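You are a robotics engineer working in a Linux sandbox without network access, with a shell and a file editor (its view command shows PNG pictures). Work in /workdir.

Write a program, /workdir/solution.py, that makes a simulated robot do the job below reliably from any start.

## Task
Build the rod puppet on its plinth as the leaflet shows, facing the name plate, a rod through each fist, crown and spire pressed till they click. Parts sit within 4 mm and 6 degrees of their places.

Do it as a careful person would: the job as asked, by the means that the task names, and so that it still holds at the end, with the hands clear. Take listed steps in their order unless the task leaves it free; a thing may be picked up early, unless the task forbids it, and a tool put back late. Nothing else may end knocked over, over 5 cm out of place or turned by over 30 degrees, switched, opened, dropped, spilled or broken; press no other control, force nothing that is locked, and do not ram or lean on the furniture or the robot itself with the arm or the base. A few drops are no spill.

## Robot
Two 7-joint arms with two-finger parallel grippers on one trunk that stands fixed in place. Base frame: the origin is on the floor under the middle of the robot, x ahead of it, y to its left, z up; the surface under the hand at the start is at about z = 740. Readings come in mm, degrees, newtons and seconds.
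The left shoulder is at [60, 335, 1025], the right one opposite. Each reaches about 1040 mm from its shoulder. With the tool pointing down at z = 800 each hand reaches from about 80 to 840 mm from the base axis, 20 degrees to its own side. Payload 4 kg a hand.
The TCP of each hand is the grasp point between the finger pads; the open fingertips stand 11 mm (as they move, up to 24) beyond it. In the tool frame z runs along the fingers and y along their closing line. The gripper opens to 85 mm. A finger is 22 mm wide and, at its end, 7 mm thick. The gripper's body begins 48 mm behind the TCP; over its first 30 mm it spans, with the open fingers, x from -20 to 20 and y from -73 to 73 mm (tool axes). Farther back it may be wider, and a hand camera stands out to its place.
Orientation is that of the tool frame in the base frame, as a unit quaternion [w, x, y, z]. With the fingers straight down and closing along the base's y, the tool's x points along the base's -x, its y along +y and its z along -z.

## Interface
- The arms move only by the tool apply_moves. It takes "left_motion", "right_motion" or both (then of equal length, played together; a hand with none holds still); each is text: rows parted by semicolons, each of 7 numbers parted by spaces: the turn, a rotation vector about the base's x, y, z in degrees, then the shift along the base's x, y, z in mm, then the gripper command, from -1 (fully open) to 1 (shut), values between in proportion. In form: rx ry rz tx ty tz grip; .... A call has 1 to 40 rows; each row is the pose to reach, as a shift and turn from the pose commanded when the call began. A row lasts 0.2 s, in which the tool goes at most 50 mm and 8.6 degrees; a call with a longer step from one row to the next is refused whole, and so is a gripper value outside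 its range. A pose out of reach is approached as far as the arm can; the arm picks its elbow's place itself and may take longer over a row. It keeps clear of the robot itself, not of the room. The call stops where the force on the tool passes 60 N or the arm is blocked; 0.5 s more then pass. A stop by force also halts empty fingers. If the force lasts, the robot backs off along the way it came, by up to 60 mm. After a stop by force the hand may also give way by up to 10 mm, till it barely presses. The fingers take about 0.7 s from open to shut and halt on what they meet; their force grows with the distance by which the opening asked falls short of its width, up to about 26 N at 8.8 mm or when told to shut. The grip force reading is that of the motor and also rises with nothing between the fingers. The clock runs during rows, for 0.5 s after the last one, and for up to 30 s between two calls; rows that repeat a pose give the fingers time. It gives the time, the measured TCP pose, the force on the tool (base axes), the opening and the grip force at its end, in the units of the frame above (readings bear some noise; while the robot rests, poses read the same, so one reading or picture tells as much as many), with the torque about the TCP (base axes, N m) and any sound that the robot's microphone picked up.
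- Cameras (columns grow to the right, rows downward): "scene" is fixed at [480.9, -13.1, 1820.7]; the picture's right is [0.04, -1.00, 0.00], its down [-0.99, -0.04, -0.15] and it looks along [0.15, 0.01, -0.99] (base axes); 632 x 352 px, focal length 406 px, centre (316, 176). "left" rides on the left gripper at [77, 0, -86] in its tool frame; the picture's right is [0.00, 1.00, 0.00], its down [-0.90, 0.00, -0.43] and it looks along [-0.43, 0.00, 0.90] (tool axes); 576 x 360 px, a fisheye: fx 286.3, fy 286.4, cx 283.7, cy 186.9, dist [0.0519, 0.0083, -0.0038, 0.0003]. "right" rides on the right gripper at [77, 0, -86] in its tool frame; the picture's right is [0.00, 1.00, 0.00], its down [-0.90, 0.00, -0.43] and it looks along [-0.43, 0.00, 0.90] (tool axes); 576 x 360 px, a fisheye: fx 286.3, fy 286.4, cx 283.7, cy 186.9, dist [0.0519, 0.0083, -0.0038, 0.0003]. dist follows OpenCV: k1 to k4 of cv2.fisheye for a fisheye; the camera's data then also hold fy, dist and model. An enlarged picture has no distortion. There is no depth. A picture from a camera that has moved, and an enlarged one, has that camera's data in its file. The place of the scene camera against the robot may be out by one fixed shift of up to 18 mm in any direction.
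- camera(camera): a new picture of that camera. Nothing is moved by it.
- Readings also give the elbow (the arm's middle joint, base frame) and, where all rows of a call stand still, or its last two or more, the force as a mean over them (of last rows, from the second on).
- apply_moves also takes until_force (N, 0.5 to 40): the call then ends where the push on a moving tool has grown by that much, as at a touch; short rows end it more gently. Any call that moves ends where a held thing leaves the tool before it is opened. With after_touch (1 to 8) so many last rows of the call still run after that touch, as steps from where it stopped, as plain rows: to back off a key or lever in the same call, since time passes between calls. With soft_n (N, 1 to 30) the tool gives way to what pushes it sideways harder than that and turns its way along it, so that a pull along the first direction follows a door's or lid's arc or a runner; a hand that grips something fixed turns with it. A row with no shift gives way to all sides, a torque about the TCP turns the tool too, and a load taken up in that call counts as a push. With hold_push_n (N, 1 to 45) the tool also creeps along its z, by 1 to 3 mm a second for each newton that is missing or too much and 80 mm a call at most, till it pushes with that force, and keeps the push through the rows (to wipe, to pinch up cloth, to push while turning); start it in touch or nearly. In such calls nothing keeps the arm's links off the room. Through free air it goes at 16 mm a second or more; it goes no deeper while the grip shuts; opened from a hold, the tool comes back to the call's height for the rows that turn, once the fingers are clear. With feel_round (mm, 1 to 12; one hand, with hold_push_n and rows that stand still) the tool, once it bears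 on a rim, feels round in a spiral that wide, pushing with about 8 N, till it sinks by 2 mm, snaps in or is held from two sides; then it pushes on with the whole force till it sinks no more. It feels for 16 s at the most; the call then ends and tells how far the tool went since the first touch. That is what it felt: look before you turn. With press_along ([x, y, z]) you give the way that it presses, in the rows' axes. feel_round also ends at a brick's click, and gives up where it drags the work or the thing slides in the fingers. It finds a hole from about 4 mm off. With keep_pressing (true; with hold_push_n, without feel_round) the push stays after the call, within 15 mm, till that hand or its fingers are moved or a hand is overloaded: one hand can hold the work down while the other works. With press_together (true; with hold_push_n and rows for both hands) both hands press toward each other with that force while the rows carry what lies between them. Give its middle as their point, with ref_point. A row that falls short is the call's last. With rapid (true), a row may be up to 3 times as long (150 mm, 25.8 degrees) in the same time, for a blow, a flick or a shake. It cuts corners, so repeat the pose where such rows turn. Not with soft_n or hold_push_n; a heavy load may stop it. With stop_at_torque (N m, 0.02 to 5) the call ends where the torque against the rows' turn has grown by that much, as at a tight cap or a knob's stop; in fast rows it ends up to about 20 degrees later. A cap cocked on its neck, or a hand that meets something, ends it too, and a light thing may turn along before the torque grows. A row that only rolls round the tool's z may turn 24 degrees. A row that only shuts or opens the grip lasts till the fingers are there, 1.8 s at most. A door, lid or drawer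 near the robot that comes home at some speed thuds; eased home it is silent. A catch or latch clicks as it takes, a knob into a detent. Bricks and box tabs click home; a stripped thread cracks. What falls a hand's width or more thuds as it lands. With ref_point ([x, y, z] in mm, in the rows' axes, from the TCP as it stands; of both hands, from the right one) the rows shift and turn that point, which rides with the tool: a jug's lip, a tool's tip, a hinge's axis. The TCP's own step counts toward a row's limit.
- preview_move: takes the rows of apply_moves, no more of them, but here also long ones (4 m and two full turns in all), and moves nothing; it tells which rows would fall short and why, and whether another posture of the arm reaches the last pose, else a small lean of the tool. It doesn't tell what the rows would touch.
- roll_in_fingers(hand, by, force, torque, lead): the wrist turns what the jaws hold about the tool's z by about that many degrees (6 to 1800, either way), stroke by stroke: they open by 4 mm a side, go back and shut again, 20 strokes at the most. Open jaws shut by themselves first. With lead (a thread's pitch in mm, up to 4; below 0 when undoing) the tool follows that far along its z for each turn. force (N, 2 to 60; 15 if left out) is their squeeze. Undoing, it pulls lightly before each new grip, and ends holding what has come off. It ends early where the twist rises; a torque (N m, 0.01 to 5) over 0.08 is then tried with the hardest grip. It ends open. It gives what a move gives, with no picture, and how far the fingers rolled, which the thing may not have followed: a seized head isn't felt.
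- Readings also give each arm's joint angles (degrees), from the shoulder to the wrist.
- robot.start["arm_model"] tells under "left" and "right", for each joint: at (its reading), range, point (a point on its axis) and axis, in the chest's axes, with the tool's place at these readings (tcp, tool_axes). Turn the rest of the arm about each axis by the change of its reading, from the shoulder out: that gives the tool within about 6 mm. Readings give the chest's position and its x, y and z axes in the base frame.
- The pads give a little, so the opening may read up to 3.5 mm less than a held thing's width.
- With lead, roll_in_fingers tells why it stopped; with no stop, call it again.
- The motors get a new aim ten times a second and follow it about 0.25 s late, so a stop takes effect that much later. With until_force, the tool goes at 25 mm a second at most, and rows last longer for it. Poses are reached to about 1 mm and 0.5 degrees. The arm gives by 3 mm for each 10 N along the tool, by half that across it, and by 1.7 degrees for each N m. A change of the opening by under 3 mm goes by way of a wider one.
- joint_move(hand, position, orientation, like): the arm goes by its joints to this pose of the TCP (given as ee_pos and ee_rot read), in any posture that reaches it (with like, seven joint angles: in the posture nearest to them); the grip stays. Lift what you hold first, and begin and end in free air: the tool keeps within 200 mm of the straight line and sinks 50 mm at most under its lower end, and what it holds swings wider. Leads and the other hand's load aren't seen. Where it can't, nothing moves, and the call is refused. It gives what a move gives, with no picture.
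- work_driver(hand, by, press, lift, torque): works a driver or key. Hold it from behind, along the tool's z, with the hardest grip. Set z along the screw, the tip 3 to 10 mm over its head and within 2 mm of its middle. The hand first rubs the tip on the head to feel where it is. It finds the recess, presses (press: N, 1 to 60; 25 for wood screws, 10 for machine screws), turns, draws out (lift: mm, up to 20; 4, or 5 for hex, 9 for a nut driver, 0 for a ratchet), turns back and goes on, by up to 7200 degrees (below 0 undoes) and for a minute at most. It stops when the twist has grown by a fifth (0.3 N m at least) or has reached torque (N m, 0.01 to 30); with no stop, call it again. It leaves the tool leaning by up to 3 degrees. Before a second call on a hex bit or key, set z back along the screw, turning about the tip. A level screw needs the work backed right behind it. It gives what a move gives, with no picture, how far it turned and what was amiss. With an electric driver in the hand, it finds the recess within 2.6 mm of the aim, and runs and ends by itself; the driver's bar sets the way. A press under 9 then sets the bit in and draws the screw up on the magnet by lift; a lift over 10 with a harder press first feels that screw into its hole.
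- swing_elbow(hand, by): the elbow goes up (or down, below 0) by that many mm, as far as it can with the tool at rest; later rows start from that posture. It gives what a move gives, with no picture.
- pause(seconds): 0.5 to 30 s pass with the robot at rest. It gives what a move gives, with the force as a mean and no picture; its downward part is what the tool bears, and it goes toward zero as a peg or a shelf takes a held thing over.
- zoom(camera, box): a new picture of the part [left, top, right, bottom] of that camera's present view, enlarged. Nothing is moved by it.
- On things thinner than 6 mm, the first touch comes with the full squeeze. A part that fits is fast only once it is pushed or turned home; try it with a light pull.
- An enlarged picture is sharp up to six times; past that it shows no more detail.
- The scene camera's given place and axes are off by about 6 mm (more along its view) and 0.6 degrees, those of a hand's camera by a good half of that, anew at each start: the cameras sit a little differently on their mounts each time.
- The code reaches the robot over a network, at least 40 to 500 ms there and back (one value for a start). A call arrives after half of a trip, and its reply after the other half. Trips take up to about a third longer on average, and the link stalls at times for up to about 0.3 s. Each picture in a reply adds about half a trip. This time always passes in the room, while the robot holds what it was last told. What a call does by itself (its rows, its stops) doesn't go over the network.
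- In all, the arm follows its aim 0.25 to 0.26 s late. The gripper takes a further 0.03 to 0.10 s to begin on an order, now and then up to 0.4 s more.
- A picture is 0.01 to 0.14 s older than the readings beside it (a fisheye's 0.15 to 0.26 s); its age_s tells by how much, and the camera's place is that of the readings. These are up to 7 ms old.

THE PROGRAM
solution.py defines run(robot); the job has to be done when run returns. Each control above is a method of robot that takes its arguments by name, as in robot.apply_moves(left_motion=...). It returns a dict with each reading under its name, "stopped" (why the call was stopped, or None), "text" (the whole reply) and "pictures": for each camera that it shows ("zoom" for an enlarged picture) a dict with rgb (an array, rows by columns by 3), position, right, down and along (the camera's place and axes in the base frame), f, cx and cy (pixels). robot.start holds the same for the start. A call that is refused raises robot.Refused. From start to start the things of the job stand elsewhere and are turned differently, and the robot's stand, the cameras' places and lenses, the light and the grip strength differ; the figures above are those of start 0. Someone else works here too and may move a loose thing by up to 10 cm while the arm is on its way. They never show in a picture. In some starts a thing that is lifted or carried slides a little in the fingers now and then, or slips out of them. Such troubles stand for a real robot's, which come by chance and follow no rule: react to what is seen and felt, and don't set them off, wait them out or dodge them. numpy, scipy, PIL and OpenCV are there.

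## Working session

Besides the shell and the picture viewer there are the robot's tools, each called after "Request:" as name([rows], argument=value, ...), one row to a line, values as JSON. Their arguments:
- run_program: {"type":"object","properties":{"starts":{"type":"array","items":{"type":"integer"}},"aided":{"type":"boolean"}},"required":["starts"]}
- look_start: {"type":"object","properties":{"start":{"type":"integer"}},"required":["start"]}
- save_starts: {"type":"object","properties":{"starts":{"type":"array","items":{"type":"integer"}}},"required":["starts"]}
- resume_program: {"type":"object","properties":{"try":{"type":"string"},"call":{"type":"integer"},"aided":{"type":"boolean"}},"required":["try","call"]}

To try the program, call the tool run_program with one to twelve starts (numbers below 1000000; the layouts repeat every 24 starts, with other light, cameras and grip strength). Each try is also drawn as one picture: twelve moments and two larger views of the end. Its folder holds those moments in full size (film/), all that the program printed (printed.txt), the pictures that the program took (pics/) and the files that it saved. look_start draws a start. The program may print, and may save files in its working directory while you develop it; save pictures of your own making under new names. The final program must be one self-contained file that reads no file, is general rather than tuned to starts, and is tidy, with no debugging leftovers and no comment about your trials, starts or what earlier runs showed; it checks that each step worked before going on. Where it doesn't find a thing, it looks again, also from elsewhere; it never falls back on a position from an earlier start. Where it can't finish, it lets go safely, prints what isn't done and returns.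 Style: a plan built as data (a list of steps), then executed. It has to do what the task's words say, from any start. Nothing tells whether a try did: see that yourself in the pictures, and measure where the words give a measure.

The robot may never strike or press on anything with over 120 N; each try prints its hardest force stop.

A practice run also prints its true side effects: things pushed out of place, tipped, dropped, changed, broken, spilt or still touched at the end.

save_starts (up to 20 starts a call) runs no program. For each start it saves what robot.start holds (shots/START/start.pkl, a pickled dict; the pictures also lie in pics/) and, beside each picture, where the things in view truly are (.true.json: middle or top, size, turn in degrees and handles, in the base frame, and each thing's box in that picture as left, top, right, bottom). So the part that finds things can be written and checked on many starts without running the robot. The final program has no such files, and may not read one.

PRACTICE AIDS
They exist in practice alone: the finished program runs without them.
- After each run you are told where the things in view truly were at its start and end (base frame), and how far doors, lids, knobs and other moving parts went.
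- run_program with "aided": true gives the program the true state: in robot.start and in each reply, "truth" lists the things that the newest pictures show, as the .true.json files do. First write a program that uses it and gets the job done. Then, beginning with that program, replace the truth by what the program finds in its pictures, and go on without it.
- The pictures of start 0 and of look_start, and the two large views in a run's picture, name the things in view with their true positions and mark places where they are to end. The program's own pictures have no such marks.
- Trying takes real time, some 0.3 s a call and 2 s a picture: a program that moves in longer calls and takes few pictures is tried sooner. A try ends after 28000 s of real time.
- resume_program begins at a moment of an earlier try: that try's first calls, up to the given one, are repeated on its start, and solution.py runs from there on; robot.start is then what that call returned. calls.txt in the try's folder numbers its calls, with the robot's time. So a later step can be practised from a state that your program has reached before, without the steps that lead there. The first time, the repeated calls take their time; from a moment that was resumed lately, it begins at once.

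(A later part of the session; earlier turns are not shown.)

```bash
cd /workdir; sed -n 341,670p src/95_work.py
```

```text
        turns = rot(Z * self.rng.uniform(0, 360, (1500, 1))) @ np.tile(rests(shape), (5, 1, 1))
        places = spots[self.rng.integers(len(spots), size=len(turns))] - turns @ shape.centre
        drops = self.rng.choice([0, 0, 10, 25], len(turns))
        places[:, 2] = TABLE_Z + drops - (turns[:, 2] @ shape.cloud.T).min(1)
        at = pose(places, turns) @ inv(hand.hold)
        ways = np.stack([shifted(at, 45 * Z), at, backed(at, [BACK_OFF])[:, 0]], 1)
        costs = way_costs(hand, ways, [0, 20], [0, 20, BACK_OFF], np.full(len(ways), hand.width), self.others(part))
        self.scene.park(hand.other, hand.spheres())
        best = hand.go(ways, costs + drops / 2)
        hand.slide(shifted(ways[best, 1], 12 * Z), step=4, until_force=TOUCH)
        hand.slide(shifted(hand.aim, -20 * Z), step=1, until_force=TOUCH)
        hand.let_go()

    # Fitting a part

    def rest(self, step):
        """The step's seat on what carries it, as that stands now."""
        carrier = self.bodies[step.mate] if step.tenon else self.plinth
        return carrier.pose @ inv(SEATS[carrier.name]) @ step.seat

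    def anchor(self, body, scale=1.0):
        """Takes a built part to rest on its seat, and tells how far its play may have taken it from there."""
        if body is self.plinth:
            return spread([1.5, 1.5, 0.5], [0.1, 0.1, 0.5]) * scale
        step = STEPS[body.name]
        aside, above = norm(step.position[:2]), step.position[2]
        body.pose = pose(self.rest(step)[:3, 3], body.pose[:3, :3])
        if body.shape is CENTRE_ROD:
            body.riders = [b for b in self.scene.built if b.shape in (TORSO, COLLAR) and b.pose is not None]
        for rider in body.riders:
            T = body.pose @ inv(step.seat) @ SEATS[rider.name]
            rider.pose = pose(T[:3, 3], rot(swing(rider.pose[:3, 2], T[:3, 2])) @ rider.pose[:3, :3])
        return spread([0.6 + above / 150 + aside / 60] * 2 + [0.5 + aside / 80], scale * np.array([1.5, 1.5, 4]),
                      arm=body.centre - body.pose[:3, 3])

    def entry(self, step, mate):
        """The pose at which the part's tip just meets its mate as that stands now."""
        met = mate.pose @ inv(SEATS[mate.name]) @ shifted(step.seat, step.through[mate.name] * Z)
        spun = self.bodies[step.name].pose if step.shape.round else self.seat(step)
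        return met if step.tenon else pose(met[:3, 3], rot(swing(spun[:3, 2], Z)) @ spun[:3, :3])

    def goal(self, step, mate):
        """The pose at which the part sits in its mate, with the mate drawn straight as far as it is loose."""
        T, seat = self.entry(step, mate) @ pose(-step.through[mate.name] * Z), self.seat(step)
        if step.tenon:
            return turned(T, Z * rotvec(seat[:3, :3] @ T[:3, :3].T)[2], mate.pose[:3, 3])
        return T if step.clicks else shifted(T, (seat - T)[:3, 3] * [1, 1, 0])

    def sight(self, step, hand, mate, scale, earlier=()):
        """Measures the load against its mate.  Gives the views and the doubt that is left, in mm."""
        part, gate = hand.load, place(self.entry(step, mate), step.tip)
        views = [*earlier, *self.scene.pictures(extent(part, mate, self.plinth),
                                                np.vstack([box_round(p, 32, 70) for p in (gate, place(part.pose, step.tip))]))]
        if scale >= 1:
            self.scene.seek_load(hand, views)
        fits = self.scene.locate({part: in_hand(hand, scale), **{b: self.anchor(b, scale) for b in (mate, self.plinth)}}, views)
        for body in (part, mate):
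            if fits[body].match < SEEN_WELL and fits[body].length > 30:
                raise (Trouble if body is part else Lost)(f"the {body.name} can't be made out")
        errors = fits[part].errors_at(place(part.pose, step.tip)) - fits[mate].errors_at(gate)
        return views, norm(errors[:2], 2)

    def line_up(self, step, hand, mate, twice):
        """Brings the load's tip close over the place where it enters the mate."""
        for scale, height in ((1, CLOSE), (0.6, NEAR), (0.4, NEAR), (0.4, NEAR)):
            views, doubt = self.sight(step, hand, mate, scale)
            wanted = self.entry(step, mate) @ pose(height * Z)
            miss, turn = place(wanted, step.tip) - place(hand.load.pose, step.tip), gap(wanted, hand.load.pose)[1]
            if norm(miss[:2]) < 2 + doubt and abs(miss[2]) < 15 and turn < 2.5:
                break
            if turn > 6 and np.isinf(self.placings_as_held(step, hand)[1].min()):
                raise Trouble(f"the {step.name} has turned in the fingers")
            hand.carry(wanted, step=3, until_force=step.touch)
            views = ()
        for again in (twice, False):
            if again or doubt > (0.27 if step.tenon else 0.45):
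                sights = [(body, place(self.entry(step, mate), step.tip)) for body in (hand.load, mate)]
                with contextlib.suppress(NoWay):
                    self.watch(hand.other, sights, hand.spheres(loaded=False)[None])
                views, doubt = self.sight(step, hand, mate, 0.7, views)
                doubt *= 0.7
        hand.carry(self.entry(step, mate) @ pose(NEAR * Z), step=2, until_force=step.touch)

    def lower(self, hand, target, step, idle, slack, force):
        """Lowers the load to a pose, giving way to what pushes it aside.  Tells whether it came within
        the slack of it, and by how much it gave way."""
        give = np.zeros(3)
        for _ in range(6):
            stopped = hand.carry(shifted(target, give), step=step, until_force=force)["stopped"]
            if not stopped or hand.load.pose[2, 3] - target[2, 3] < slack:
                return True, give
            hand.rest()
            side = (hand.force - idle) * [1, 1, 0]
            if norm(side) < 2.2 or norm(give) > 4:
                break
            give = give + unit(side) * np.clip(0.2 * norm(side), 0.6, 1.5)
            hand.slide(shifted(hand.aim, 0.5 * Z + unit(side) * 0.6), step=1)
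            step = min(step, 2)
        return False, give

    def enter(self, step, hand, mate):
        """Gets the load's tip into the mate; gives the force on the free hand and how far it was led aside."""
        for attempt, tap in enumerate(np.array(TAPS)):
            self.line_up(step, hand, mate, attempt == 1)
            entry = shifted(self.entry(step, mate), tap)
            hand.carry(entry @ pose(2 * Z), step=1, until_force=step.touch)
            hand.rest()
            idle, depth = hand.force, 4 if step.clicks else ENTRY
            done, give = self.lower(hand, entry @ pose(-depth * Z), 0.55, idle, 1.3, step.touch)
            if done and step.tenon:
                self.sight(step, hand, mate, 1)
                entry = self.entry(step, mate)
                sunk = place(hand.load.pose, step.tip) - place(entry, step.tip)
                done, give = sunk[2] < -3 and norm(sunk[:2]) < 2, sunk * [1, 1, 0] - tap
            if done:
                return idle, tap + give
            hand.carry(entry @ pose(NEAR * Z), step=2)
        raise Trouble(f"the {step.name} doesn't go into the {mate.name}")

    def press(self, step, hand, goal):
        """Presses the load home till it clicks."""
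        for force in CLICK_FORCES:
            if not hand.clicked:
                hand.carry(shifted(goal, -(3 + 0.8 * force) * Z), step=0.9, until_force=force)
                hand.slide(pose(hand.tool[:3, 3] + 2 * Z, hand.aim[:3, :3]), step=2)
        if hand.clicked:
            self.clicked.add(step.name)

    def settle(self, step, hand, goal, idle):
        """Takes the load the last of its way; where it sticks, looks, sets it straight and pushes harder."""
        if step.clicks:
            return self.press(step, hand, goal)
        for force in (step.touch, 5, 8):
            beyond = 2 if step.tenon else 4
            self.lower(hand, shifted(goal, -beyond * Z), 0.7, idle, beyond + 1.5, force)
            if (hand.load.pose - goal)[2, 3] > 1.5:
                self.sight(step, hand, self.bodies[step.mate], 1)
                goal = self.goal(step, self.bodies[step.mate])
            if (rise := (hand.load.pose - goal)[2, 3]) <= 1.5:
                return
            hand.carry(shifted(goal, rise * Z), step=1, until_force=force)
        if rise > 12:
            raise Trouble(f"the {step.name} sticks above its seat")

    def insert(self, step, hand):
        """Lowers the load from over its seat, through all its mates, until it rests."""
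        heights = [rise + CLOSE for rise in step.through.values()][1:] + [0]
        for name, height in zip(step.through, heights):
            mate = self.bodies[name]
            idle, give = self.enter(step, hand, mate)
            goal = shifted(self.goal(step, mate), give * (name == "plinth" or step.tenon or step.clicks))
            if (hand.load.pose - goal)[2, 3] > height + 12:
                goal = shifted(goal, self.lower(hand, shifted(goal, (height or 7) * Z), 4, idle, 5, step.touch)[1])
        self.settle(step, hand, goal, idle)

    def fit_part(self, step, hand):
        """Carries the load to the puppet, fits it and lets go."""
        part = hand.load
        ways, costs = self.placings_as_held(step, hand)
        best, spheres = self.best_way(hand, ways, costs := self.varied(costs))
        there = Body(part.name, part.shape, ways[best, 0] @ hand.hold)
        sights = [(there, place(there.pose, step.tip))]
        sights += [(self.bodies[name], place(self.seat(step), step.tip + rise * Z)) for name, rise in step.through.items()]
        self.watch(hand.other, sights, spheres[:, :len(hand.spheres(loaded=False))], (ways[best, 0] @ hand.camera.mount)[:3, 3])
        top = ways[self.scene.go(hand, ways, costs), 0, 2, 3]
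        try:
            self.insert(step, hand)
        except Trouble:
            up = shifted(hand.aim, Z * max(top - hand.aim[2, 3], 0))
            if not hand.load or hand.slide(up, step=5, until_force=10)["stopped"]:
                hand.let_go(20)
            raise
        hand.let_go()

    # Checking

    def placed(self, step):
        """Whether a part for the step stands in its mate; if so, it becomes the step's part."""
        part = self.bodies[step.name]
        for found in self.scene.loose:
            if found.shape is step.shape and np.all(np.less(offset(step.shape, found.pose, self.seat(step)), (12, 25))):
                part.pose, found.pose = found.pose, part.pose
                return True
        return False

    def sits(self, step, height=4.0, turn=6.0):
        """Whether a part that stands in its mate is far enough down and turned rightly."""
        T = self.bodies[step.name].pose
        return (T is not None and self.bodies[step.mate].pose is not None and (T - self.rest(step))[2, 3] < height
                and (step.shape.round or abs(rotvec(T[:3, :3] @ self.seat(step)[:3, :3].T)[2]) < turn))

    def home(self, step, *limits):
        return self.sits(step, *limits) and (step.name in self.clicked or not step.clicks)

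    def check(self, step):
        """Looks whether the part that was let go stands in its mate."""
        part, mate = self.bodies[step.name], self.bodies[next(iter(step.through))]
        views = self.scene.pictures(extent(part, mate, self.plinth), extent(part, margin=20))
        spreads = {part: spread([1.5, 1.5, 2], 2.5), **{body: self.anchor(body) for body in (mate, self.plinth)}}
        if (self.scene.locate(spreads, views)[part].match < SEEN_WELL
                or np.any(np.greater(offset(step.shape, part.pose, self.seat(step)), (12, 25)))):
            part.pose = None
            raise Lost(f"the {step.name} doesn't stand in its place")

    def adjust(self, step):
        """Takes hold of a part where it stands, turns it straight and pushes it home."""
        part, (tools, widths, own) = self.bodies[step.name], grasps(step.shape)
        offers = {hand: pick_ways(hand, part, 0, tools, widths, self.scene.known) for hand in self.hands}
        own = self.varied(own + step.tenon * leverage(tools))[:, None]
        hand = min(offers, key=lambda h: np.min(offers[h][1] + own))
        ways, costs = offers[hand]
        grasp, width = self.approach(hand, part, ways, widths, costs + own)
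        if self.home(step, *WELL):
            return
        self.grip(hand, part, grasp, width)
        try:
            hand.rest()
            idle, T = hand.force, part.pose
            turn = 0 if step.shape.round else rotvec(self.seat(step)[:3, :3] @ T[:3, :3].T)[2]
            hand.carry(T := turned(T, Z * turn, T[:3, 3]), step=1, until_force=6)
            self.settle(step, hand, shifted(T, Z * min((self.rest(step) - T)[2, 3], 0)), idle)
        finally:
            hand.let_go()
        self.check(step)

    def inspect(self):
        """Measures the whole puppet from all the sides that the hands can get to, and forgets the
        parts that aren't there.  The centre rod is hidden by then."""
        views, built = [], self.scene.built
        for azimuth, elevation in ((-55, -25), (-5, -35)):
            for hand in self.hands:
                views += self.scene.visit(hand, place(self.plinth.pose, 150 * Z), azimuth, elevation, extent(*built),
                                          extent(self.plinth, *built), distance=330)
        spreads = {body: spread([1.5, 1.5, 0.7], [1.5, 1.5, 3]) for body in built if body.shape is not CENTRE_ROD}
        fits = self.scene.locate({self.plinth: self.anchor(self.plinth), **spreads}, views)
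        for body in spreads:
            if fits[body].match < FOUND and fits[body].length > 300:
                body.pose = None

    # Going through the plan

    def attempt(self, step):
        if not self.placed(step) or self.doubts == 3 and not self.sits(step):
            built = [body.name for body in (self.plinth, *self.scene.built) if body.pose is not None]
            if not set(step.through) <= set(built) or any(STEPS[name].covers(step) for name in built[1:]):
                raise NoWay(f"the seat of the {step.name} isn't ready for it")
            hand = next((h for h in self.hands if h.load), None) or self.pick(step)
            if hand.load.name != step.name:
                raise Stuck(f"the {hand.load.name} has to wait")
            self.fit_part(step, self.relay(step, hand))
            self.check(step)
        for _ in range(2):
            if not self.home(step, *WELL):
                with contextlib.suppress(NoWay):
                    self.adjust(step)
        if not self.sits(step) or not self.home(step) and self.doubts < 2:
            raise Trouble(f"the {step.name} isn't home")

    def recover(self, due):
        """Gets ready for a new attempt after the troubles that there have been."""
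        if NoWay in self.troubles:
            self.scene.park_both()
        for hand in self.hands:
            if hand.load and (Stuck in self.troubles or self.doubts == 4):
                self.set_down(hand)
                self.troubles.add(Lost)
            hand.open()
        if Lost in self.troubles:
            self.scene.survey([(step.shape, step.seat) for step in due])
        self.troubles.clear()

    def carry_out(self, goal):
        """Does a step, and again any earlier one whose part comes off meanwhile.  After a trouble it
        looks again and tries another way."""
        steps, failures = PLAN[:PLAN.index(goal) + 1], Counter()
        while due := [step for step in steps if self.bodies[step.name] not in self.scene.built]:
            step, self.doubts = due[0], failures[due[0].name]
            if self.doubts == ATTEMPTS:
                raise Trouble(f"the {step.name} couldn't be fitted")
            try:
                if self.troubles:
                    self.recover(due)
                else:
                    self.attempt(step)
                    self.scene.built.append(self.bodies[step.name])
            except self.setbacks as trouble:
                print(f"{step.name}: {trouble}")
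                self.troubles.add(type(trouble))
                failures[step.name] += 1
        self.doubts = 0
        try:
            self.put_trays_back()
        except self.setbacks as trouble:
            self.troubles.add(type(trouble))

    def finish(self):
        """Looks the puppet over, and does those steps again whose parts have moved since."""
        self.inspect()
        self.scene.built = [body for body in self.scene.built if self.sits(STEPS[body.name], 3, 4.5)]
        self.carry_out(PLAN[-1])

    def undone(self):
        return [step.name for step in PLAN if self.bodies[step.name] not in self.scene.built or not self.home(step)]

    def stand_clear(self):
        """Lays down what is still held, puts the trays back and takes both hands away."""
        for hand in self.hands * 3:
            with contextlib.suppress(*self.setbacks):
                if hand.load:
                    self.set_down(hand)
        with contextlib.suppress(*self.setbacks):
            self.put_trays_back()
        for hand in self.hands * 2:
            with contextlib.suppress(*self.setbacks):
                self.scene.park(hand)


def run(robot):
    builder = Builder(robot)
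    try:
        for step in PLAN:
            builder.carry_out(step)
        builder.finish()
    except builder.setbacks as trouble:
        print(f"Stopped, as {trouble}.")
    finally:
        builder.stand_clear()
    undone = builder.undone()
    print("Not done: " + ", ".join(undone) if undone else "The puppet is built.")
```

```bash
cd /workdir; cat src/55_hand.py
```

```text
# ------------------------------------------------------------------------------------------- hands

WIDE_BERTH, NARROW_BERTH = (28.0, 0.2), (14.0, 0.05)
RETREATS = ((120, 0), (120, 120), (0, 120), (220, 0), (50, 50), (220, 120))
SWEEPS = np.array([1, 1, 0.7, 0.8, 0.5, 0.5, 0.35])
LINKS, LINK_RADIUS = 12, 55.0
MARGIN, EMPTY = 3.0, 2.5


class Hand:
    """One arm with its gripper and camera."""

    def __init__(self, robot, side, things):
        self.robot, self.side, self.things = robot, side, things
        self.chain = Chain(robot.start["arm_model"][side], np.array(robot.start["chest position"]))
        self.other = self.load = self.hold = None
        self.clicked, self.rng = False, np.random.default_rng(0)
        self.read(robot.start)
        self.aim, self.lag, self.opening = self.tool, np.zeros(3), 85.0
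        self.camera = Camera(self)

    def read(self, reply):
        w, x, y, z = reply[f"{self.side}_ee_rot"]
        self.tool = pose(reply[f"{self.side}_ee_pos"], Rotation.from_quat([x, y, z, w]).as_matrix())
        self.q = np.array(reply[f"{self.side}_joint angles"], float)
        self.force = np.array(reply[f"{self.side}_force"], float)
        self.width = reply[f"{self.side}_width"]
        if self.load:
            self.load.pose = self.tool @ self.hold

    def call(self, control, **arguments):
        reply = control(**arguments)
        self.other.read(reply)
        self.read(reply)
        self.clicked |= any(sound in str(reply.get("heard")) for sound in ("snap", "click"))
        for hand in (self, self.other):
            if hand.load and hand.width < EMPTY:
                lost, hand.load, hand.aim = hand.load, None, hand.tool
                lost.pose = None
                raise Lost(f"the {lost.name} slipped out of the fingers")
        return reply

    def rest(self, seconds=0.5):
        return self.call(self.robot.pause, seconds=seconds)

    def pinched(self, shape, T):
        """The points of a shape at this pose that lie between the pads, in the tool's frame."""
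        points = place(inv(self.tool) @ T, shape.surface[0][:3000])
        return points[(abs(points[:, 0]) < 12) & (abs(points[:, 2] - finger_end(self.width) + 18) < 19)]

    def spans(self, shape, T):
        """Whether a shape at this pose just fills the gap between the pads."""
        y = self.pinched(shape, T)[:, 1]
        return all(abs(np.max(side * y, initial=-9) - self.width / 2 - 0.8) < 3.5 for side in (-1, 1))

    @property
    def obstacles(self):
        return [b for b in self.things if b.pose is not None and b is not self.load and b is not self.other.load]

    def spheres(self, q=None, tool=None, loaded=True):
        """The spheres of arm, hand and load: as they are now, or in these postures."""
        if q is None:
            q, tool = self.q, self.tool
        own, elbow, wrist = self.chain.forward(q)
        shares = np.linspace(0, 1, 7)[:, None]
        elbow, wrist = elbow[..., None, :], wrist[..., None, :]
        links = np.concatenate([self.chain.shoulder + shares[1:] * (elbow - self.chain.shoulder),
                                elbow + shares[1:] * (wrist - elbow)], -2)
        links = np.concatenate([links, np.full(links.shape[:-1] + (1,), LINK_RADIUS)], -1)
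        carried = gripper(round(min(85, max(self.width, 0))))
        if self.load and loaded:
            cloud = self.load.shape.cloud
            cloud = cloud[::max(1, len(cloud) // 80)]
            carried = np.vstack([carried, np.c_[place(self.hold, cloud), np.full(len(cloud), 2.0)]])
        return np.concatenate([links, moved(own if tool is None else tool, carried)], -2)

    def clearance(self, q, tool=None):
        spheres = self.spheres(q, tool)
        return np.minimum.reduce([clearance(spheres, self.obstacles), apart(spheres, self.other.spheres()),
                                  apart(spheres[..., 6:, :], TRUNK)])

    def reaches(self, ways):
        """Whether the wrist is within the arm's length and well clear of things all along each way."""
        wrists = ways[..., :3, 3] - WRIST_TO_TCP * ways[..., :3, 2]
        within = np.all(norm(wrists - self.chain.shoulder, axis=-1) < UPPER_LINK + LOWER_LINK - 8, 1)
        within[within] = clearance(wrists[within], self.obstacles, 80.0) > LINK_RADIUS + 16
        return within

    def efforts(self, ways):
        """For each way (a few tool poses) and posture: what it costs, and the joint angles along it."""
        q = self.chain.postures(ways)
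        elbow = self.chain.forward(q)[1]
        cost = self.chain.strain(q) + np.tile((SWIVELS - 15) / 70, 2) ** 2
        cost += np.clip(120 - bounds_clearance(elbow), 0, None) / 40
        cost[(bounds_clearance(elbow) < 70) | (elbow[..., 1] * self.chain.outward < 60) | (elbow[..., 2] < 960)] = np.inf
        steps = abs(np.diff(q, axis=1, append=q[:, -1:])).max((1, 3))
        return np.where(steps < 50, cost.max(1), np.inf), np.swapaxes(q, 1, 2)

    def choices(self, ways, costs, margin, avoid=None):
        """The ways whose start is clear by the margin and whose arm is clear all along, the cheapest
        first: their number, and the joint angles and spheres along them."""
        costs = np.where(self.reaches(ways), costs, np.inf)
        rows = np.argsort(costs)[:min(1500, np.isfinite(costs).sum())]
        if not len(rows):
            return
        effort, q = self.efforts(ways[rows])
        effort = effort + abs(q[:, :, 0] - self.q).max(-1) / 70 + costs[rows, None]
        order = np.argsort(effort, axis=None)[:np.isfinite(effort).sum()]
        failures = np.zeros(len(rows))
        for i, k in zip(*np.unravel_index(order, effort.shape)):
            if failures[i] < 8:
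                spheres = self.spheres(q[i, k], ways[rows[i]])
                if (avoid is not None and apart(spheres[:, LINKS:], avoid).min() < 0
                        or clearance(spheres[0, LINKS:], self.obstacles) < margin):
                    failures[i] = np.inf
                elif (clearance(spheres[:, :LINKS], self.obstacles).min() > 15 and apart(spheres[:, 6:], TRUNK).min() > 5
                      and (avoid is None or apart(spheres[:, :LINKS], avoid).min() > 0)):
                    failures[i] += 4
                    yield rows[i], q[i, k], spheres
                else:
                    failures[i] += 1

    def go(self, ways, costs=0.0, margin=MARGIN, avoid=None):
        """Goes to the start of the cheapest way that it can reach, and tells which that is."""
        other = self.other.spheres() + [0, 0, 0, margin]
        choices = self.choices(ways, costs, margin, other if avoid is None else np.vstack([other, avoid]))
        tried = []
        for i, q, _ in itertools.islice(choices, 6):
            if max(gap(ways[i, 0], self.tool)) < 1.5 or self._travel(ways[i, 0], q[0], *WIDE_BERTH):
                return i
            tried.append((i, q))
        for i, q in tried[:3]:
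            if self._travel(ways[i, 0], q[0], *NARROW_BERTH):
                return i
        raise NoWay(f"the {self.side} hand finds no clear way")

    def _travel(self, target, goal, margin, slope):
        """Follows a clear route by the joints, in shorter legs where a long one is refused."""
        for longest in (150, 50, 20):
            route = self._route(goal, margin, slope)
            if route is None:
                return False
            with contextlib.suppress(self.robot.Refused):
                for q in [q for leg in zip(route, route[1:]) for q in self._halts(*leg, longest)][:-1]:
                    self._joint_move(self.chain.forward(q)[0], q)
                self._joint_move(target, goal)
                return True
        return False

    def _halts(self, a, b, longest):
        """Postures on the way from a to b between which the tool goes nearly straight."""
        way = self.chain.forward(np.linspace(a, b, 20))[0][:, :3, 3]
        if (abs(b - a).max() <= longest and way[:, 2].min() > min(way[0, 2], way[-1, 2]) - 35
                and norm(way - np.linspace(way[0], way[-1], 20), axis=1).max() < 170):
            return [b]
        middle = max(np.linspace(a, b, 11)[4:7], key=lambda q: min(abs(q[5]), 25))
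        return self._halts(a, middle, longest) + self._halts(middle, b, longest)

    def _lures(self, q, other, rng):
        """Postures towards which a route may leave its end q: drawn back and up, folded, and scattered."""
        end = self.chain.forward(q)[0]
        options = self.chain.postures(np.array([shifted(end, up * Z - back * end[:3, 2]) for up, back in RETREATS]))
        yield from options[np.arange(len(options)), norm(options - q, axis=-1).argmin(1)]
        while True:
            folded = np.where(rng.random(7) < 0.5, q, other) + rng.normal(size=7) * [20, 0, 20, 0, 10, 10, 10]
            folded[[1, 3]] = rng.uniform([10, 35], [45, 100])
            yield folded
            yield (q + rng.random(7) * (other - q) + rng.normal(size=7) * rng.uniform(8, 35)
                   - rng.random() * np.array([0, 25, 0, 15, 0, 0, 0]))
            yield q + rng.normal(size=7) * 30

    def _route(self, goal, margin, slope):
        """Postures from here to the goal with straight ways between them, or None.  The ways are clear
        by the margin, and by less towards both ends.  Paths grow from both ends till two of them meet."""
        error = self.tool[:3, 3] - self.chain.forward(self.q)[0][:3, 3]
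        ends, rooms = (self.tool, self.chain.forward(goal)[0]), (self.clearance(self.q, self.tool), self.clearance(goal))

        def advance(a, b):
            """The posture b if the way there is clear, else one well short of the obstacle, or None."""
            q = np.linspace(a, b, int(abs((b - a) * SWEEPS).max() / 1.2) + 3)
            tools = shifted(self.chain.forward(q)[0], error * np.exp(-abs(q - self.q).max(1, keepdims=True) / 20))
            need = np.minimum(margin, np.min([room - 2 + slope * norm((tools - end)[:, :3, 3], axis=1)
                                              for end, room in zip(ends, rooms)], 0))
            for k in range(1, len(q), 12):
                blocked = self.clearance(q[k:k + 12], tools[k:k + 12]) < need[k:k + 12]
                if blocked.any():
                    return next(filter(self.chain.steady, q[3:int(0.8 * (k + blocked.argmax()))][::-1]), None)
            return b

        def grow(paths, target):
            path = min(paths, key=lambda path: norm((path[-1] - target) * SWEEPS))
            if (q := advance(path[-1], target)) is not None:
                paths.append([*path, q])
            return q

        def straightened(path):
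            k = next((k for k in range(len(path) - 1, 1, -1) if advance(path[0], path[k]) is path[k]), 1)
            return path[:1] + (straightened(path[k:]) if len(path) > 1 else [])

        if advance(self.q, goal) is goal:
            return [self.q, goal]
        trees = [[self.q]], [[goal]]
        lures = [filter(self.chain.steady, self._lures(*pair, self.rng)) for pair in ((self.q, goal), (goal, self.q))]
        for side in (0, 1) * 130:
            q = grow(trees[side], next(lures[side]))
            if q is not None and grow(trees[1 - side], q) is q:
                return straightened(trees[0][-1] + trees[1][-1][-2::-1])
        return None

    def _joint_move(self, target, q):
        x, y, z, w = Rotation.from_matrix(target[:3, :3]).as_quat().tolist()
        reply = self.call(self.robot.joint_move, hand=self.side, position=target[:3, 3].tolist(),
                          orientation=[w, x, y, z], like=q.tolist())
        self.aim = self.tool if reply["stopped"] else target
        self.lag = (self.tool - self.aim)[:3, 3] / 2
        if reply["stopped"]:
            raise Trouble(f"the {self.side} arm was stopped: {reply['stopped']}")

    def slide(self, target=None, opening=None, step=30.0, settle=1, **options):
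        """Moves the tool along a straight line, so many mm a row, and sets the fingers."""
        start, target = self.aim, self.aim if target is None else target
        self.opening = self.opening if opening is None else float(np.clip(opening, 0, 85))
        distance, turn = gap(target, start)
        count = min(max(1, math.ceil(distance / step), math.ceil(turn / min(6, step))), 40 - settle)
        way = between(start, target, np.minimum(np.arange(1, count + settle + 1) / count, 1))
        rows = np.c_[rotvec(way[:, :3, :3] @ start[:3, :3].T), way[:, :3, 3] - start[:3, 3],
                     np.full(len(way), 1 - self.opening / 42.5)]
        motion = "; ".join(" ".join(f"{v:.3f}" for v in row) for row in rows)
        reply = self.call(self.robot.apply_moves, **{f"{self.side}_motion": motion}, **options)
        self.aim = target
        if "out of reach" in reply["text"]:
            self.aim = self.tool
            if not reply["stopped"] and gap(self.tool, target)[0] > 6:
                raise NoWay(f"the {self.side} arm falls short")
        elif "on the row's line" in (reply["stopped"] or "") and distance > 0.1:
            done = (self.tool[:3, 3] - start[:3, 3]) @ (target[:3, 3] - start[:3, 3]) / distance ** 2
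            self.aim = between(start, target, [np.clip(done, 0, 1)])[0]
        elif reply["stopped"]:
            self.aim = self.tool
        else:
            self.lag = (self.lag + (self.tool - self.aim)[:3, 3]) / 2
        return reply

    def open(self):
        if self.opening < 85 and not self.load:
            self.slide(opening=85)

    def let_go(self, least=0.0):
        """Opens the fingers a little and draws them back along themselves."""
        self.load = None
        self.slide(opening=max(self.width + FINGER_PLAY, least), settle=2)
        self.slide(backed(self.aim, [25])[0], step=4, settle=0, until_force=8)
        self.slide(backed(self.aim, [BACK_OFF - 25])[0], step=15)

    def carry(self, target, **options):
        """Moves the load along a straight line to this pose."""
        wanted = target @ inv(self.hold)
        return self.slide(pose(wanted[:3, 3] - self.lag, wanted[:3, :3] @ self.tool[:3, :3].T @ self.aim[:3, :3]), **options)

    def viewpoints(self, point, directions, distances, glances=(0,)):
        """Tool poses from which the camera sees a point clear of the fingers: at every roll, and
        looking past it sideways by these angles."""
        directions = np.reshape(directions, (-1, 1, 1, 3))
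        rolls = rot(Z * np.arange(0, 360, 30.0)[:, None])[:, None] @ rot(np.outer(glances, Y)) @ rot(X * -14)
        eyes = point - directions * np.reshape(distances, (-1, 1, 1))
        return (pose(eyes, axes_from(directions, np.cross(directions, [0.01, 0, 1])) @ rolls.reshape(-1, 3, 3))
                @ inv(self.camera.mount)).reshape(-1, 4, 4)


class Camera:
    """The camera that rides on a hand."""

    def __init__(self, hand):
        self.hand, self.lens = hand, hand.robot.start["pictures"][hand.side]
        self.mount = inv(hand.tool) @ camera_pose(self.lens)
        self.correction, self.colour_table = np.eye(4), None

    def balance(self, views):
        """Learns the camera's colours from the table top, the bluest of what it shows."""
        tones = np.vstack([v.table_tones() for v in views if v.camera is self])
        warmth = tones[:, 0] + tones[:, 1]
        self.colour_table = colour_table(np.median(tones[warmth < np.percentile(warmth, 20) + 0.07], 0))

    @property
    def pose(self):
        return self.hand.tool @ self.mount @ self.correction

    def screens(self):
        """The spheres of the robot that may stand in the way."""
        spheres = np.vstack([h.spheres(loaded=False) for h in (self.hand, self.hand.other)])
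        return spheres[norm(spheres[:, :3] - self.pose[:3, 3], axis=1) > spheres[:, 3] + 25]

    def view(self, points=None):
        """A new view: of all, or enlarged to hold the points; None if they are out of sight."""
        robot, side = self.hand.robot, self.hand.side
        if points is None:
            return View(robot.camera(camera=side)["pictures"][side], self, self.screens())
        size = np.array(self.lens["rgb"].shape[1::-1])
        pixels = to_pixels(self.lens, self.pose, points)
        if not np.all((pixels > 0) & (pixels < size), 1).any():
            return None
        low, high = np.clip(pixels.min(0) - 4, 0, size), np.clip(pixels.max(0) + 4, 0, size)
        half = np.maximum((high - low) / 2, size[0] / 14)
        middle = np.clip((low + high) / 2, half, size - half)
        box = np.rint([*middle - half, *middle + half]).astype(int).tolist()
        return View(robot.zoom(camera=side, box=box)["pictures"]["zoom"], self, self.screens())
```

```bash
cd /workdir; cat dev/tail.py dev/build.sh dev/seek.py dev/par.sh dev/log.sh; cat /tmp/rp/*.txt | grep ^runs
```

```text
# ---------------------------------------------------------------- development tail (not in the final program)
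import pickle, time, os, json, resource, traceback
np.set_printoptions(suppress=True, linewidth=200, precision=2)
TRUE_NAMES = {'puppet plinth': PLINTH, 'centre rod': CENTRE_ROD, 'carved skirt': SKIRT, 'carved belt': BELT, 'painted torso': TORSO, 'gilt back wing': WING, 'gilt collar': COLLAR, 'white-faced head': HEAD, 'upper arm': UPPER_ARM, 'forearm': FOREARM, 'hand rod': HAND_ROD, 'gilt crown': CROWN, 'crown spire': SPIRE}
class Spy:
    def __init__(s, robot):
        s._r = robot; s.start = robot.start; s.Refused = robot.Refused; s.log = open('log.txt', 'w'); s.n = 0; s.t = 0; s.last_truth = None; s.t0 = time.time()
    def note(s, *a):
        print('   #', *a, file=s.log, flush=True)
    def __getattr__(s, name):
        f = getattr(s._r, name)
        def g(**k):
            d = {a: (v if not a.endswith('motion') else f"{v.count(';')+1}r " + ' '.join(f'{float(x):.1f}' for x in v.split(';')[-1].split())) if a not in ('position', 'like', 'orientation') else np.round(v, 0 if a != 'orientation' else 2).tolist() for a, v in k.items()}
            try: r = f(**k)
            except s.Refused as e:
                s.n += 1
                print('REFUSED', name, *d.values(), e, file=s.log, flush=True); raise
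            s.n += 1; s.t = r.get('time_s', s.t)
            side = k.get('hand') or next((a[:-7] for a in k if a.endswith('motion')), None)
            out = {a[len(side) + 1:]: r[a] for a in r if side and a in (side + '_ee_pos', side + '_force', side + '_width')}
            if name == 'pause': out = {a: r[a] for a in ('left_force', 'right_force')}
            if name == 'joint_move': out['dq'] = round(abs(np.array(r[side + '_joint angles']) - k['like']).max())
            extra = {a: r[a] for a in r if not a.startswith(('left_', 'right_', 'chest')) and 'joints allow' not in a and a not in ('text', 'pictures', 'time_s', 'truth') and r[a]}
            print(s.n, f'{s.t:.0f}s', name, (side or '')[:1].upper() if name == 'apply_moves' else '', *d.values(), '->', *out.values(), extra or '', file=s.log, flush=True)
            if any(w in r['text'] for w in ('click', 'thud', 'crack')) and not extra: s.note('TEXT', r['text'][-300:])
            if r.get('truth'):
                t = r['truth']; s.last_truth = t['things'] if isinstance(t, dict) else t
            return r
        return g
def pack(v, **extra):
    p = dict(v.lens); p['rgb'] = cv2.imencode('.png', v.rgb)[1]
    return dict(picture=p, camera=v.camera.hand.side, screens=v.screens.astype('f4'), correction=v.camera.correction, **extra)
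def against_truth(robot, b):
    near = [x for x in robot.last_truth or [] if TRUE_NAMES.get(x['name']) is b.shape]
    if not near or b.pose is None: return ''
    x = min(near, key=lambda x: norm(b.centre - x['centre']))
    yaw = '' if b.shape.round else f" yaw{wrap(np.degrees(np.arctan2(b.pose[1, 0], b.pose[0, 0])) - x['yaw']):+.0f}"
    return f"E={np.round(b.centre - x['centre'], 1)}{yaw} tilt {angle(b.pose[:3, 2], Z):.0f}/{x['tilt']}"
def instrument(robot):
    os.makedirs('looks', exist_ok=True); count = [0]
    locate = Scene.locate
    def spy_locate(scene, spreads, views):
        before = {b.name: b.pose for b in scene.known}
        out = locate(scene, spreads, views); count[0] += 1
        pickle.dump(dict(views=[pack(v) for v in views], before=before, spreads={b.name: r for b, r in spreads.items()}, tools={h.side: h.tool for h in scene.hands}, loads={h.side: h.load and h.load.name for h in scene.hands}, after={b.name: b.pose for b in spreads}, truth=robot.last_truth), open(f'looks/{count[0]:03}.pkl', 'wb'))
        for b, f in out.items():
            if b.name != 'plinth' or f.match < .7 or norm(b.centre - place(before[b.name], b.shape.centre)) > 1:
                robot.note(f"look {count[0]}: {b.name} m={f.match:.2f} L={f.length:.0f} d={np.round(b.centre - place(before[b.name], b.shape.centre), 1)} r={np.round(rotvec(b.pose[:3, :3] @ before[b.name][:3, :3].T), 1)}", against_truth(robot, b))
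        return out
    Scene.locate = spy_locate
    missed = Scene.missed
    def spy_missed(scene, views, bodies):
        out = missed(scene, views, bodies)
        if out:
            count[0] += 1
            pickle.dump(dict(views=[pack(v) for v in views], before={b.name: b.pose for b in scene.known}, truth=robot.last_truth), open(f'looks/{count[0]:03}.pkl', 'wb'))
            robot.note(f'look {count[0]}: MISSED', [(b.name, against_truth(robot, b)) for b in out])
        return out
    Scene.missed = spy_missed
    pictures = Scene._pictures; visits = []
    def visit(*a):
        V = pictures(*a); visits.append([pack(v) for v in V]); return V
    Scene._pictures = staticmethod(visit)
    survey = Scene.survey
    def spy_survey(scene, *a, **k):
        visits.clear()
        try: return survey(scene, *a, **k)
        finally:
            pickle.dump(dict(visits=visits, truth=robot.last_truth, after={b.name: b.pose for b in scene.things}), open(f'visits{scene.surveys if scene.surveys > 1 else ""}.pkl', 'wb')); visits.clear()
            robot.note('surveyed; missing:', [b.name for b in scene.things if b.pose is None])
            pickle.dump(dict(poses={b.name: b.pose for b in scene.things}, table=scene.table), open(f'scene{scene.surveys}.pkl', 'wb'))
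    Scene.survey = spy_survey
    seek = Scene.seek_load
    def spy_seek(scene, hand, views):
        T = hand.load.pose; seek(scene, hand, views)
        if hand.load.pose is not T: robot.note('SLID', np.round(hand.load.centre - place(T, hand.load.shape.centre), 1), round(gap(T, hand.load.pose)[1]), 'deg')
    Scene.seek_load = spy_seek
    def traced(cls, name):
        plain = getattr(cls, name)
        def g(self, *a, **k):
            c = time.process_time(); robot.note('>', name, *[getattr(x, 'side', None) or x.name for x in a if hasattr(x, 'side') or hasattr(x, 'name')])
            try: out = plain(self, *a, **k)
            except Exception as e:
                if not getattr(e, 'noted', 0): robot.note('!!', name, type(e).__name__, e); e.noted = 1
                raise
            finally:
                if time.process_time() - c > 4: robot.note('<', name, f'cpu {time.process_time() - c:.0f}')
            if name == 'sight': robot.note(f'doubt {out[1]:.2f}')
            return out
        setattr(cls, name, g)
    for name in ('pickings', 'watch', 'grip', 'hand_over', 'set_down', 'sight', 'enter', 'press', 'fit_part', 'check', 'inspect', 'adjust', 'settle', 'make_room', 'slide_tray', 'recover'):
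        if hasattr(Builder, name): traced(Builder, name)
    grip = Builder.grip
    def spy_grip(self, hand, part, grasp, width, *a, **k):
        robot.note(f'grasp at {grasp[:3, 3].round(0)} z={grasp[:3, 2]} y={grasp[:3, 1]} w={width:.1f}; world z={(part.pose @ grasp)[:3, 2]}')
        return grip(self, hand, part, grasp, width, *a, **k)
    Builder.grip = spy_grip
    carry_out = Builder.carry_out
    def spy_carry_out(self, step):
        sc = self.scene
        state = dict(n=robot.n, start={k: robot.start[k] for k in robot.start if k != 'truth'}, poses={b.name: b.pose for b in sc.things + [sc.unseen]}, built=[b.name for b in sc.built], table=sc.table, surveys=sc.surveys, tray_homes={t.name: T for t, T in self.tray_homes.items()}, clicked=set(self.clicked),
                     hands=[dict(aim=h.aim, opening=h.opening, correction=h.camera.correction, colour_table=h.camera.colour_table, extra=getattr(h, 'dev_state', None)) for h in sc.hands])
        pickle.dump(state, open(f'state_{PLAN.index(step):02}.pkl', 'wb'))
        robot.note(f'===== {PLAN.index(step)} {step.name}  call {robot.n} sim {robot.t:.0f} real {time.time() - robot.t0:.0f} cpu {time.process_time():.0f} mem {resource.getrusage(0).ru_maxrss // 1024}')
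        if PLAN.index(step) >= DEV.get('stop', 99): raise Trouble('dev stop')
        if DEV.get('survey_only'):
            sc.survey([(step.shape, step.seat)]); raise SystemError('surveyed')
        return carry_out(self, step)
    Builder.carry_out = spy_carry_out
DEV = json.load(open('/workdir/dev/dev.json')) if os.path.exists('/workdir/dev/dev.json') else {}
ATTEMPTS = DEV.get('attempts', ATTEMPTS)
_plain_run = run
def run(robot):
    resumed = robot.start.get('time_s', 0) > 0
    robot = Spy(robot); instrument(robot)
    try:
        if resumed:
            state = pickle.load(open(DEV['state'], 'rb')); now = robot.start; robot.start = state['start']; robot.n = state['n']
            init = Builder.__init__
            def restored(self, r):
                init(self, r); sc = self.scene; self.troubles = set()
                for b in sc.things + [sc.unseen]: b.pose = state['poses'][b.name]
                sc.built = [self.bodies[n] for n in state['built']]; sc.table = state['table']; sc.surveys = state['surveys']; self.clicked = state.get('clicked', set()); self.tray_homes = {self.bodies[n]: T for n, T in state.get('tray_homes', {}).items()}
                for h, d in zip(sc.hands, state['hands']):
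                    h.aim, h.opening, h.camera.correction, h.camera.colour_table = d['aim'], d['opening'], d['correction'], d['colour_table']
                sc.hands[0].rest()
            Builder.__init__ = restored
            inner = Builder.carry_out
            Builder.carry_out = lambda self, step: None if step.name in state['built'] and self.bodies[step.name] in self.scene.built else inner(self, step)
        _plain_run(robot)
    except Exception:
        robot.note(traceback.format_exc()); print(traceback.format_exc()[-600:] if 'surveyed' not in traceback.format_exc() else 'surveyed')
    robot.note(f'===== end call {robot.n} sim {robot.t:.0f} real {time.time() - robot.t0:.0f} cpu {time.process_time():.0f} mem {resource.getrusage(0).ru_maxrss // 1024}')
#!/bin/bash
# usage: dev/build.sh [tail.py ...]
cd /workdir; cat src/*.py "$@" > solution.py; python3 -m py_compile solution.py && wc -l solution.py
# the evidence of a recorded survey, with one body left out
from fake import *
def scene_of(run,name):
    rec=load(f'runs/{run}/{name}');n=int(run.split('start')[1]);robot=Fake(n%24)
    sc=Scene(robot,[Body(s.name,s.shape) for s in PLAN]);cams={h.side:h.camera for h in sc.hands}
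    st=load(f'runs/{run}/state_01.pkl');sc.table=st['table']
    for h,d in zip(sc.hands,st['hands']): h.camera.correction,h.camera.colour_table=d['correction'],d['colour_table']
    V=[unpack(d,cams) for vis in rec['visits'] for d in vis]
    for b in sc.things: b.pose=rec['after'][b.name]
    return sc,V,{b.name:b for b in sc.things}
CASES=[('025_start72','visits4.pkl','head',(754,227,758)),('025_start72','visits3.pkl','head',(754,227,758)),('025_start89','visits.pkl','right forearm',(633,-369,772)),('025_start89','visits5.pkl','right forearm',(633,-369,772)),('021_start41','visits.pkl','right forearm',(633,-369,772))]
if __name__=='__main__':
  for run,f,name,P in CASES[2:]:
    sc,V,B=scene_of(run,f);b=B[name];b.pose=None;ev=Evidence(V,sc.known,sc.table);S=b.shape;t=time.time()
    print(run,f,len(V),'views')
    for up in (True,False):
        seeds=ev.guesses(S,up);d=norm(place(seeds,S.centre)-P,axis=1);print('  upright',up,'seeds',len(seeds),'near',(d<15).sum(),(d<30).sum())
        for k,poses in zip(range(4),ev.leads(S,up)):
            print('    ',[(place(T,S.centre).round().astype(int).tolist(),round(a,2),round(m,2)) for T,a,m in zip(poses,ev.agreement(S,poses).tolist(),ev.misfit(S,poses).tolist())])
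    print('  ',time.time()-t)
#!/bin/bash
# usage: par.sh STEPS starts...
steps=$1; shift; cd /workdir; printf '%s\n' "$@" | xargs -P2 -I{} sh -c "timeout 500 python3 dev/smoke.py {} $steps > /tmp/sm{}.txt 2>&1"; for s in "$@"; do grep -v ^total /tmp/sm$s.txt | sed 's/-0 /0 /g; s/\[ /[/g; s/  */ /g; s/\.\]/]/g'; done
#!/bin/bash
# usage: dev/log.sh START|RUNDIR step[-step] [width] : the log of these steps
if [ -d "/workdir/runs/$1" ]; then d=/workdir/runs/$1; else d=$(ls -d /workdir/runs/*_start$1 | tail -1); fi
a=${2%-*}; b=${2#*-}
awk -v a=$a -v b=$b '/=====/{k=($3=="end")?k:$3} k>=a&&k<=b' $d/log.txt | grep -v -e ' zoom' -e ' camera' -e ' pause' -e '# < ' -e '> sight' ${JM:--e joint_move} | sed -E 's/(joint_move +[a-z]+) \[[^]]*\] \[[^]]*\] \[[^]]*\]/\1/; s/\.0([], ])/\1/g; s/([0-9]\.[0-9][0-9])[0-9]+/\1/g; s/\{.stopped.: "stopped in row ([0-9]+) [^:]*: the force on the tool changed[^}]*\}/TOUCH \1/; s/apply_moves/mv/; s/joint_move/jm/; s/, /,/g; s/ +/ /g; s/\[ /[/g; s/-0 /0 /g; s/\. / /g; s/\.\]/]/g; s/^ # //' | cut -c1-${3:-170}
runs/021_start25 82s missing [] errors {}
runs/021_start27 86s missing [] errors {}
runs/021_start29 68s missing [] errors {}
runs/021_start33 86s missing [] errors {}
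runs/021_start41 97s missing [] errors {}
```

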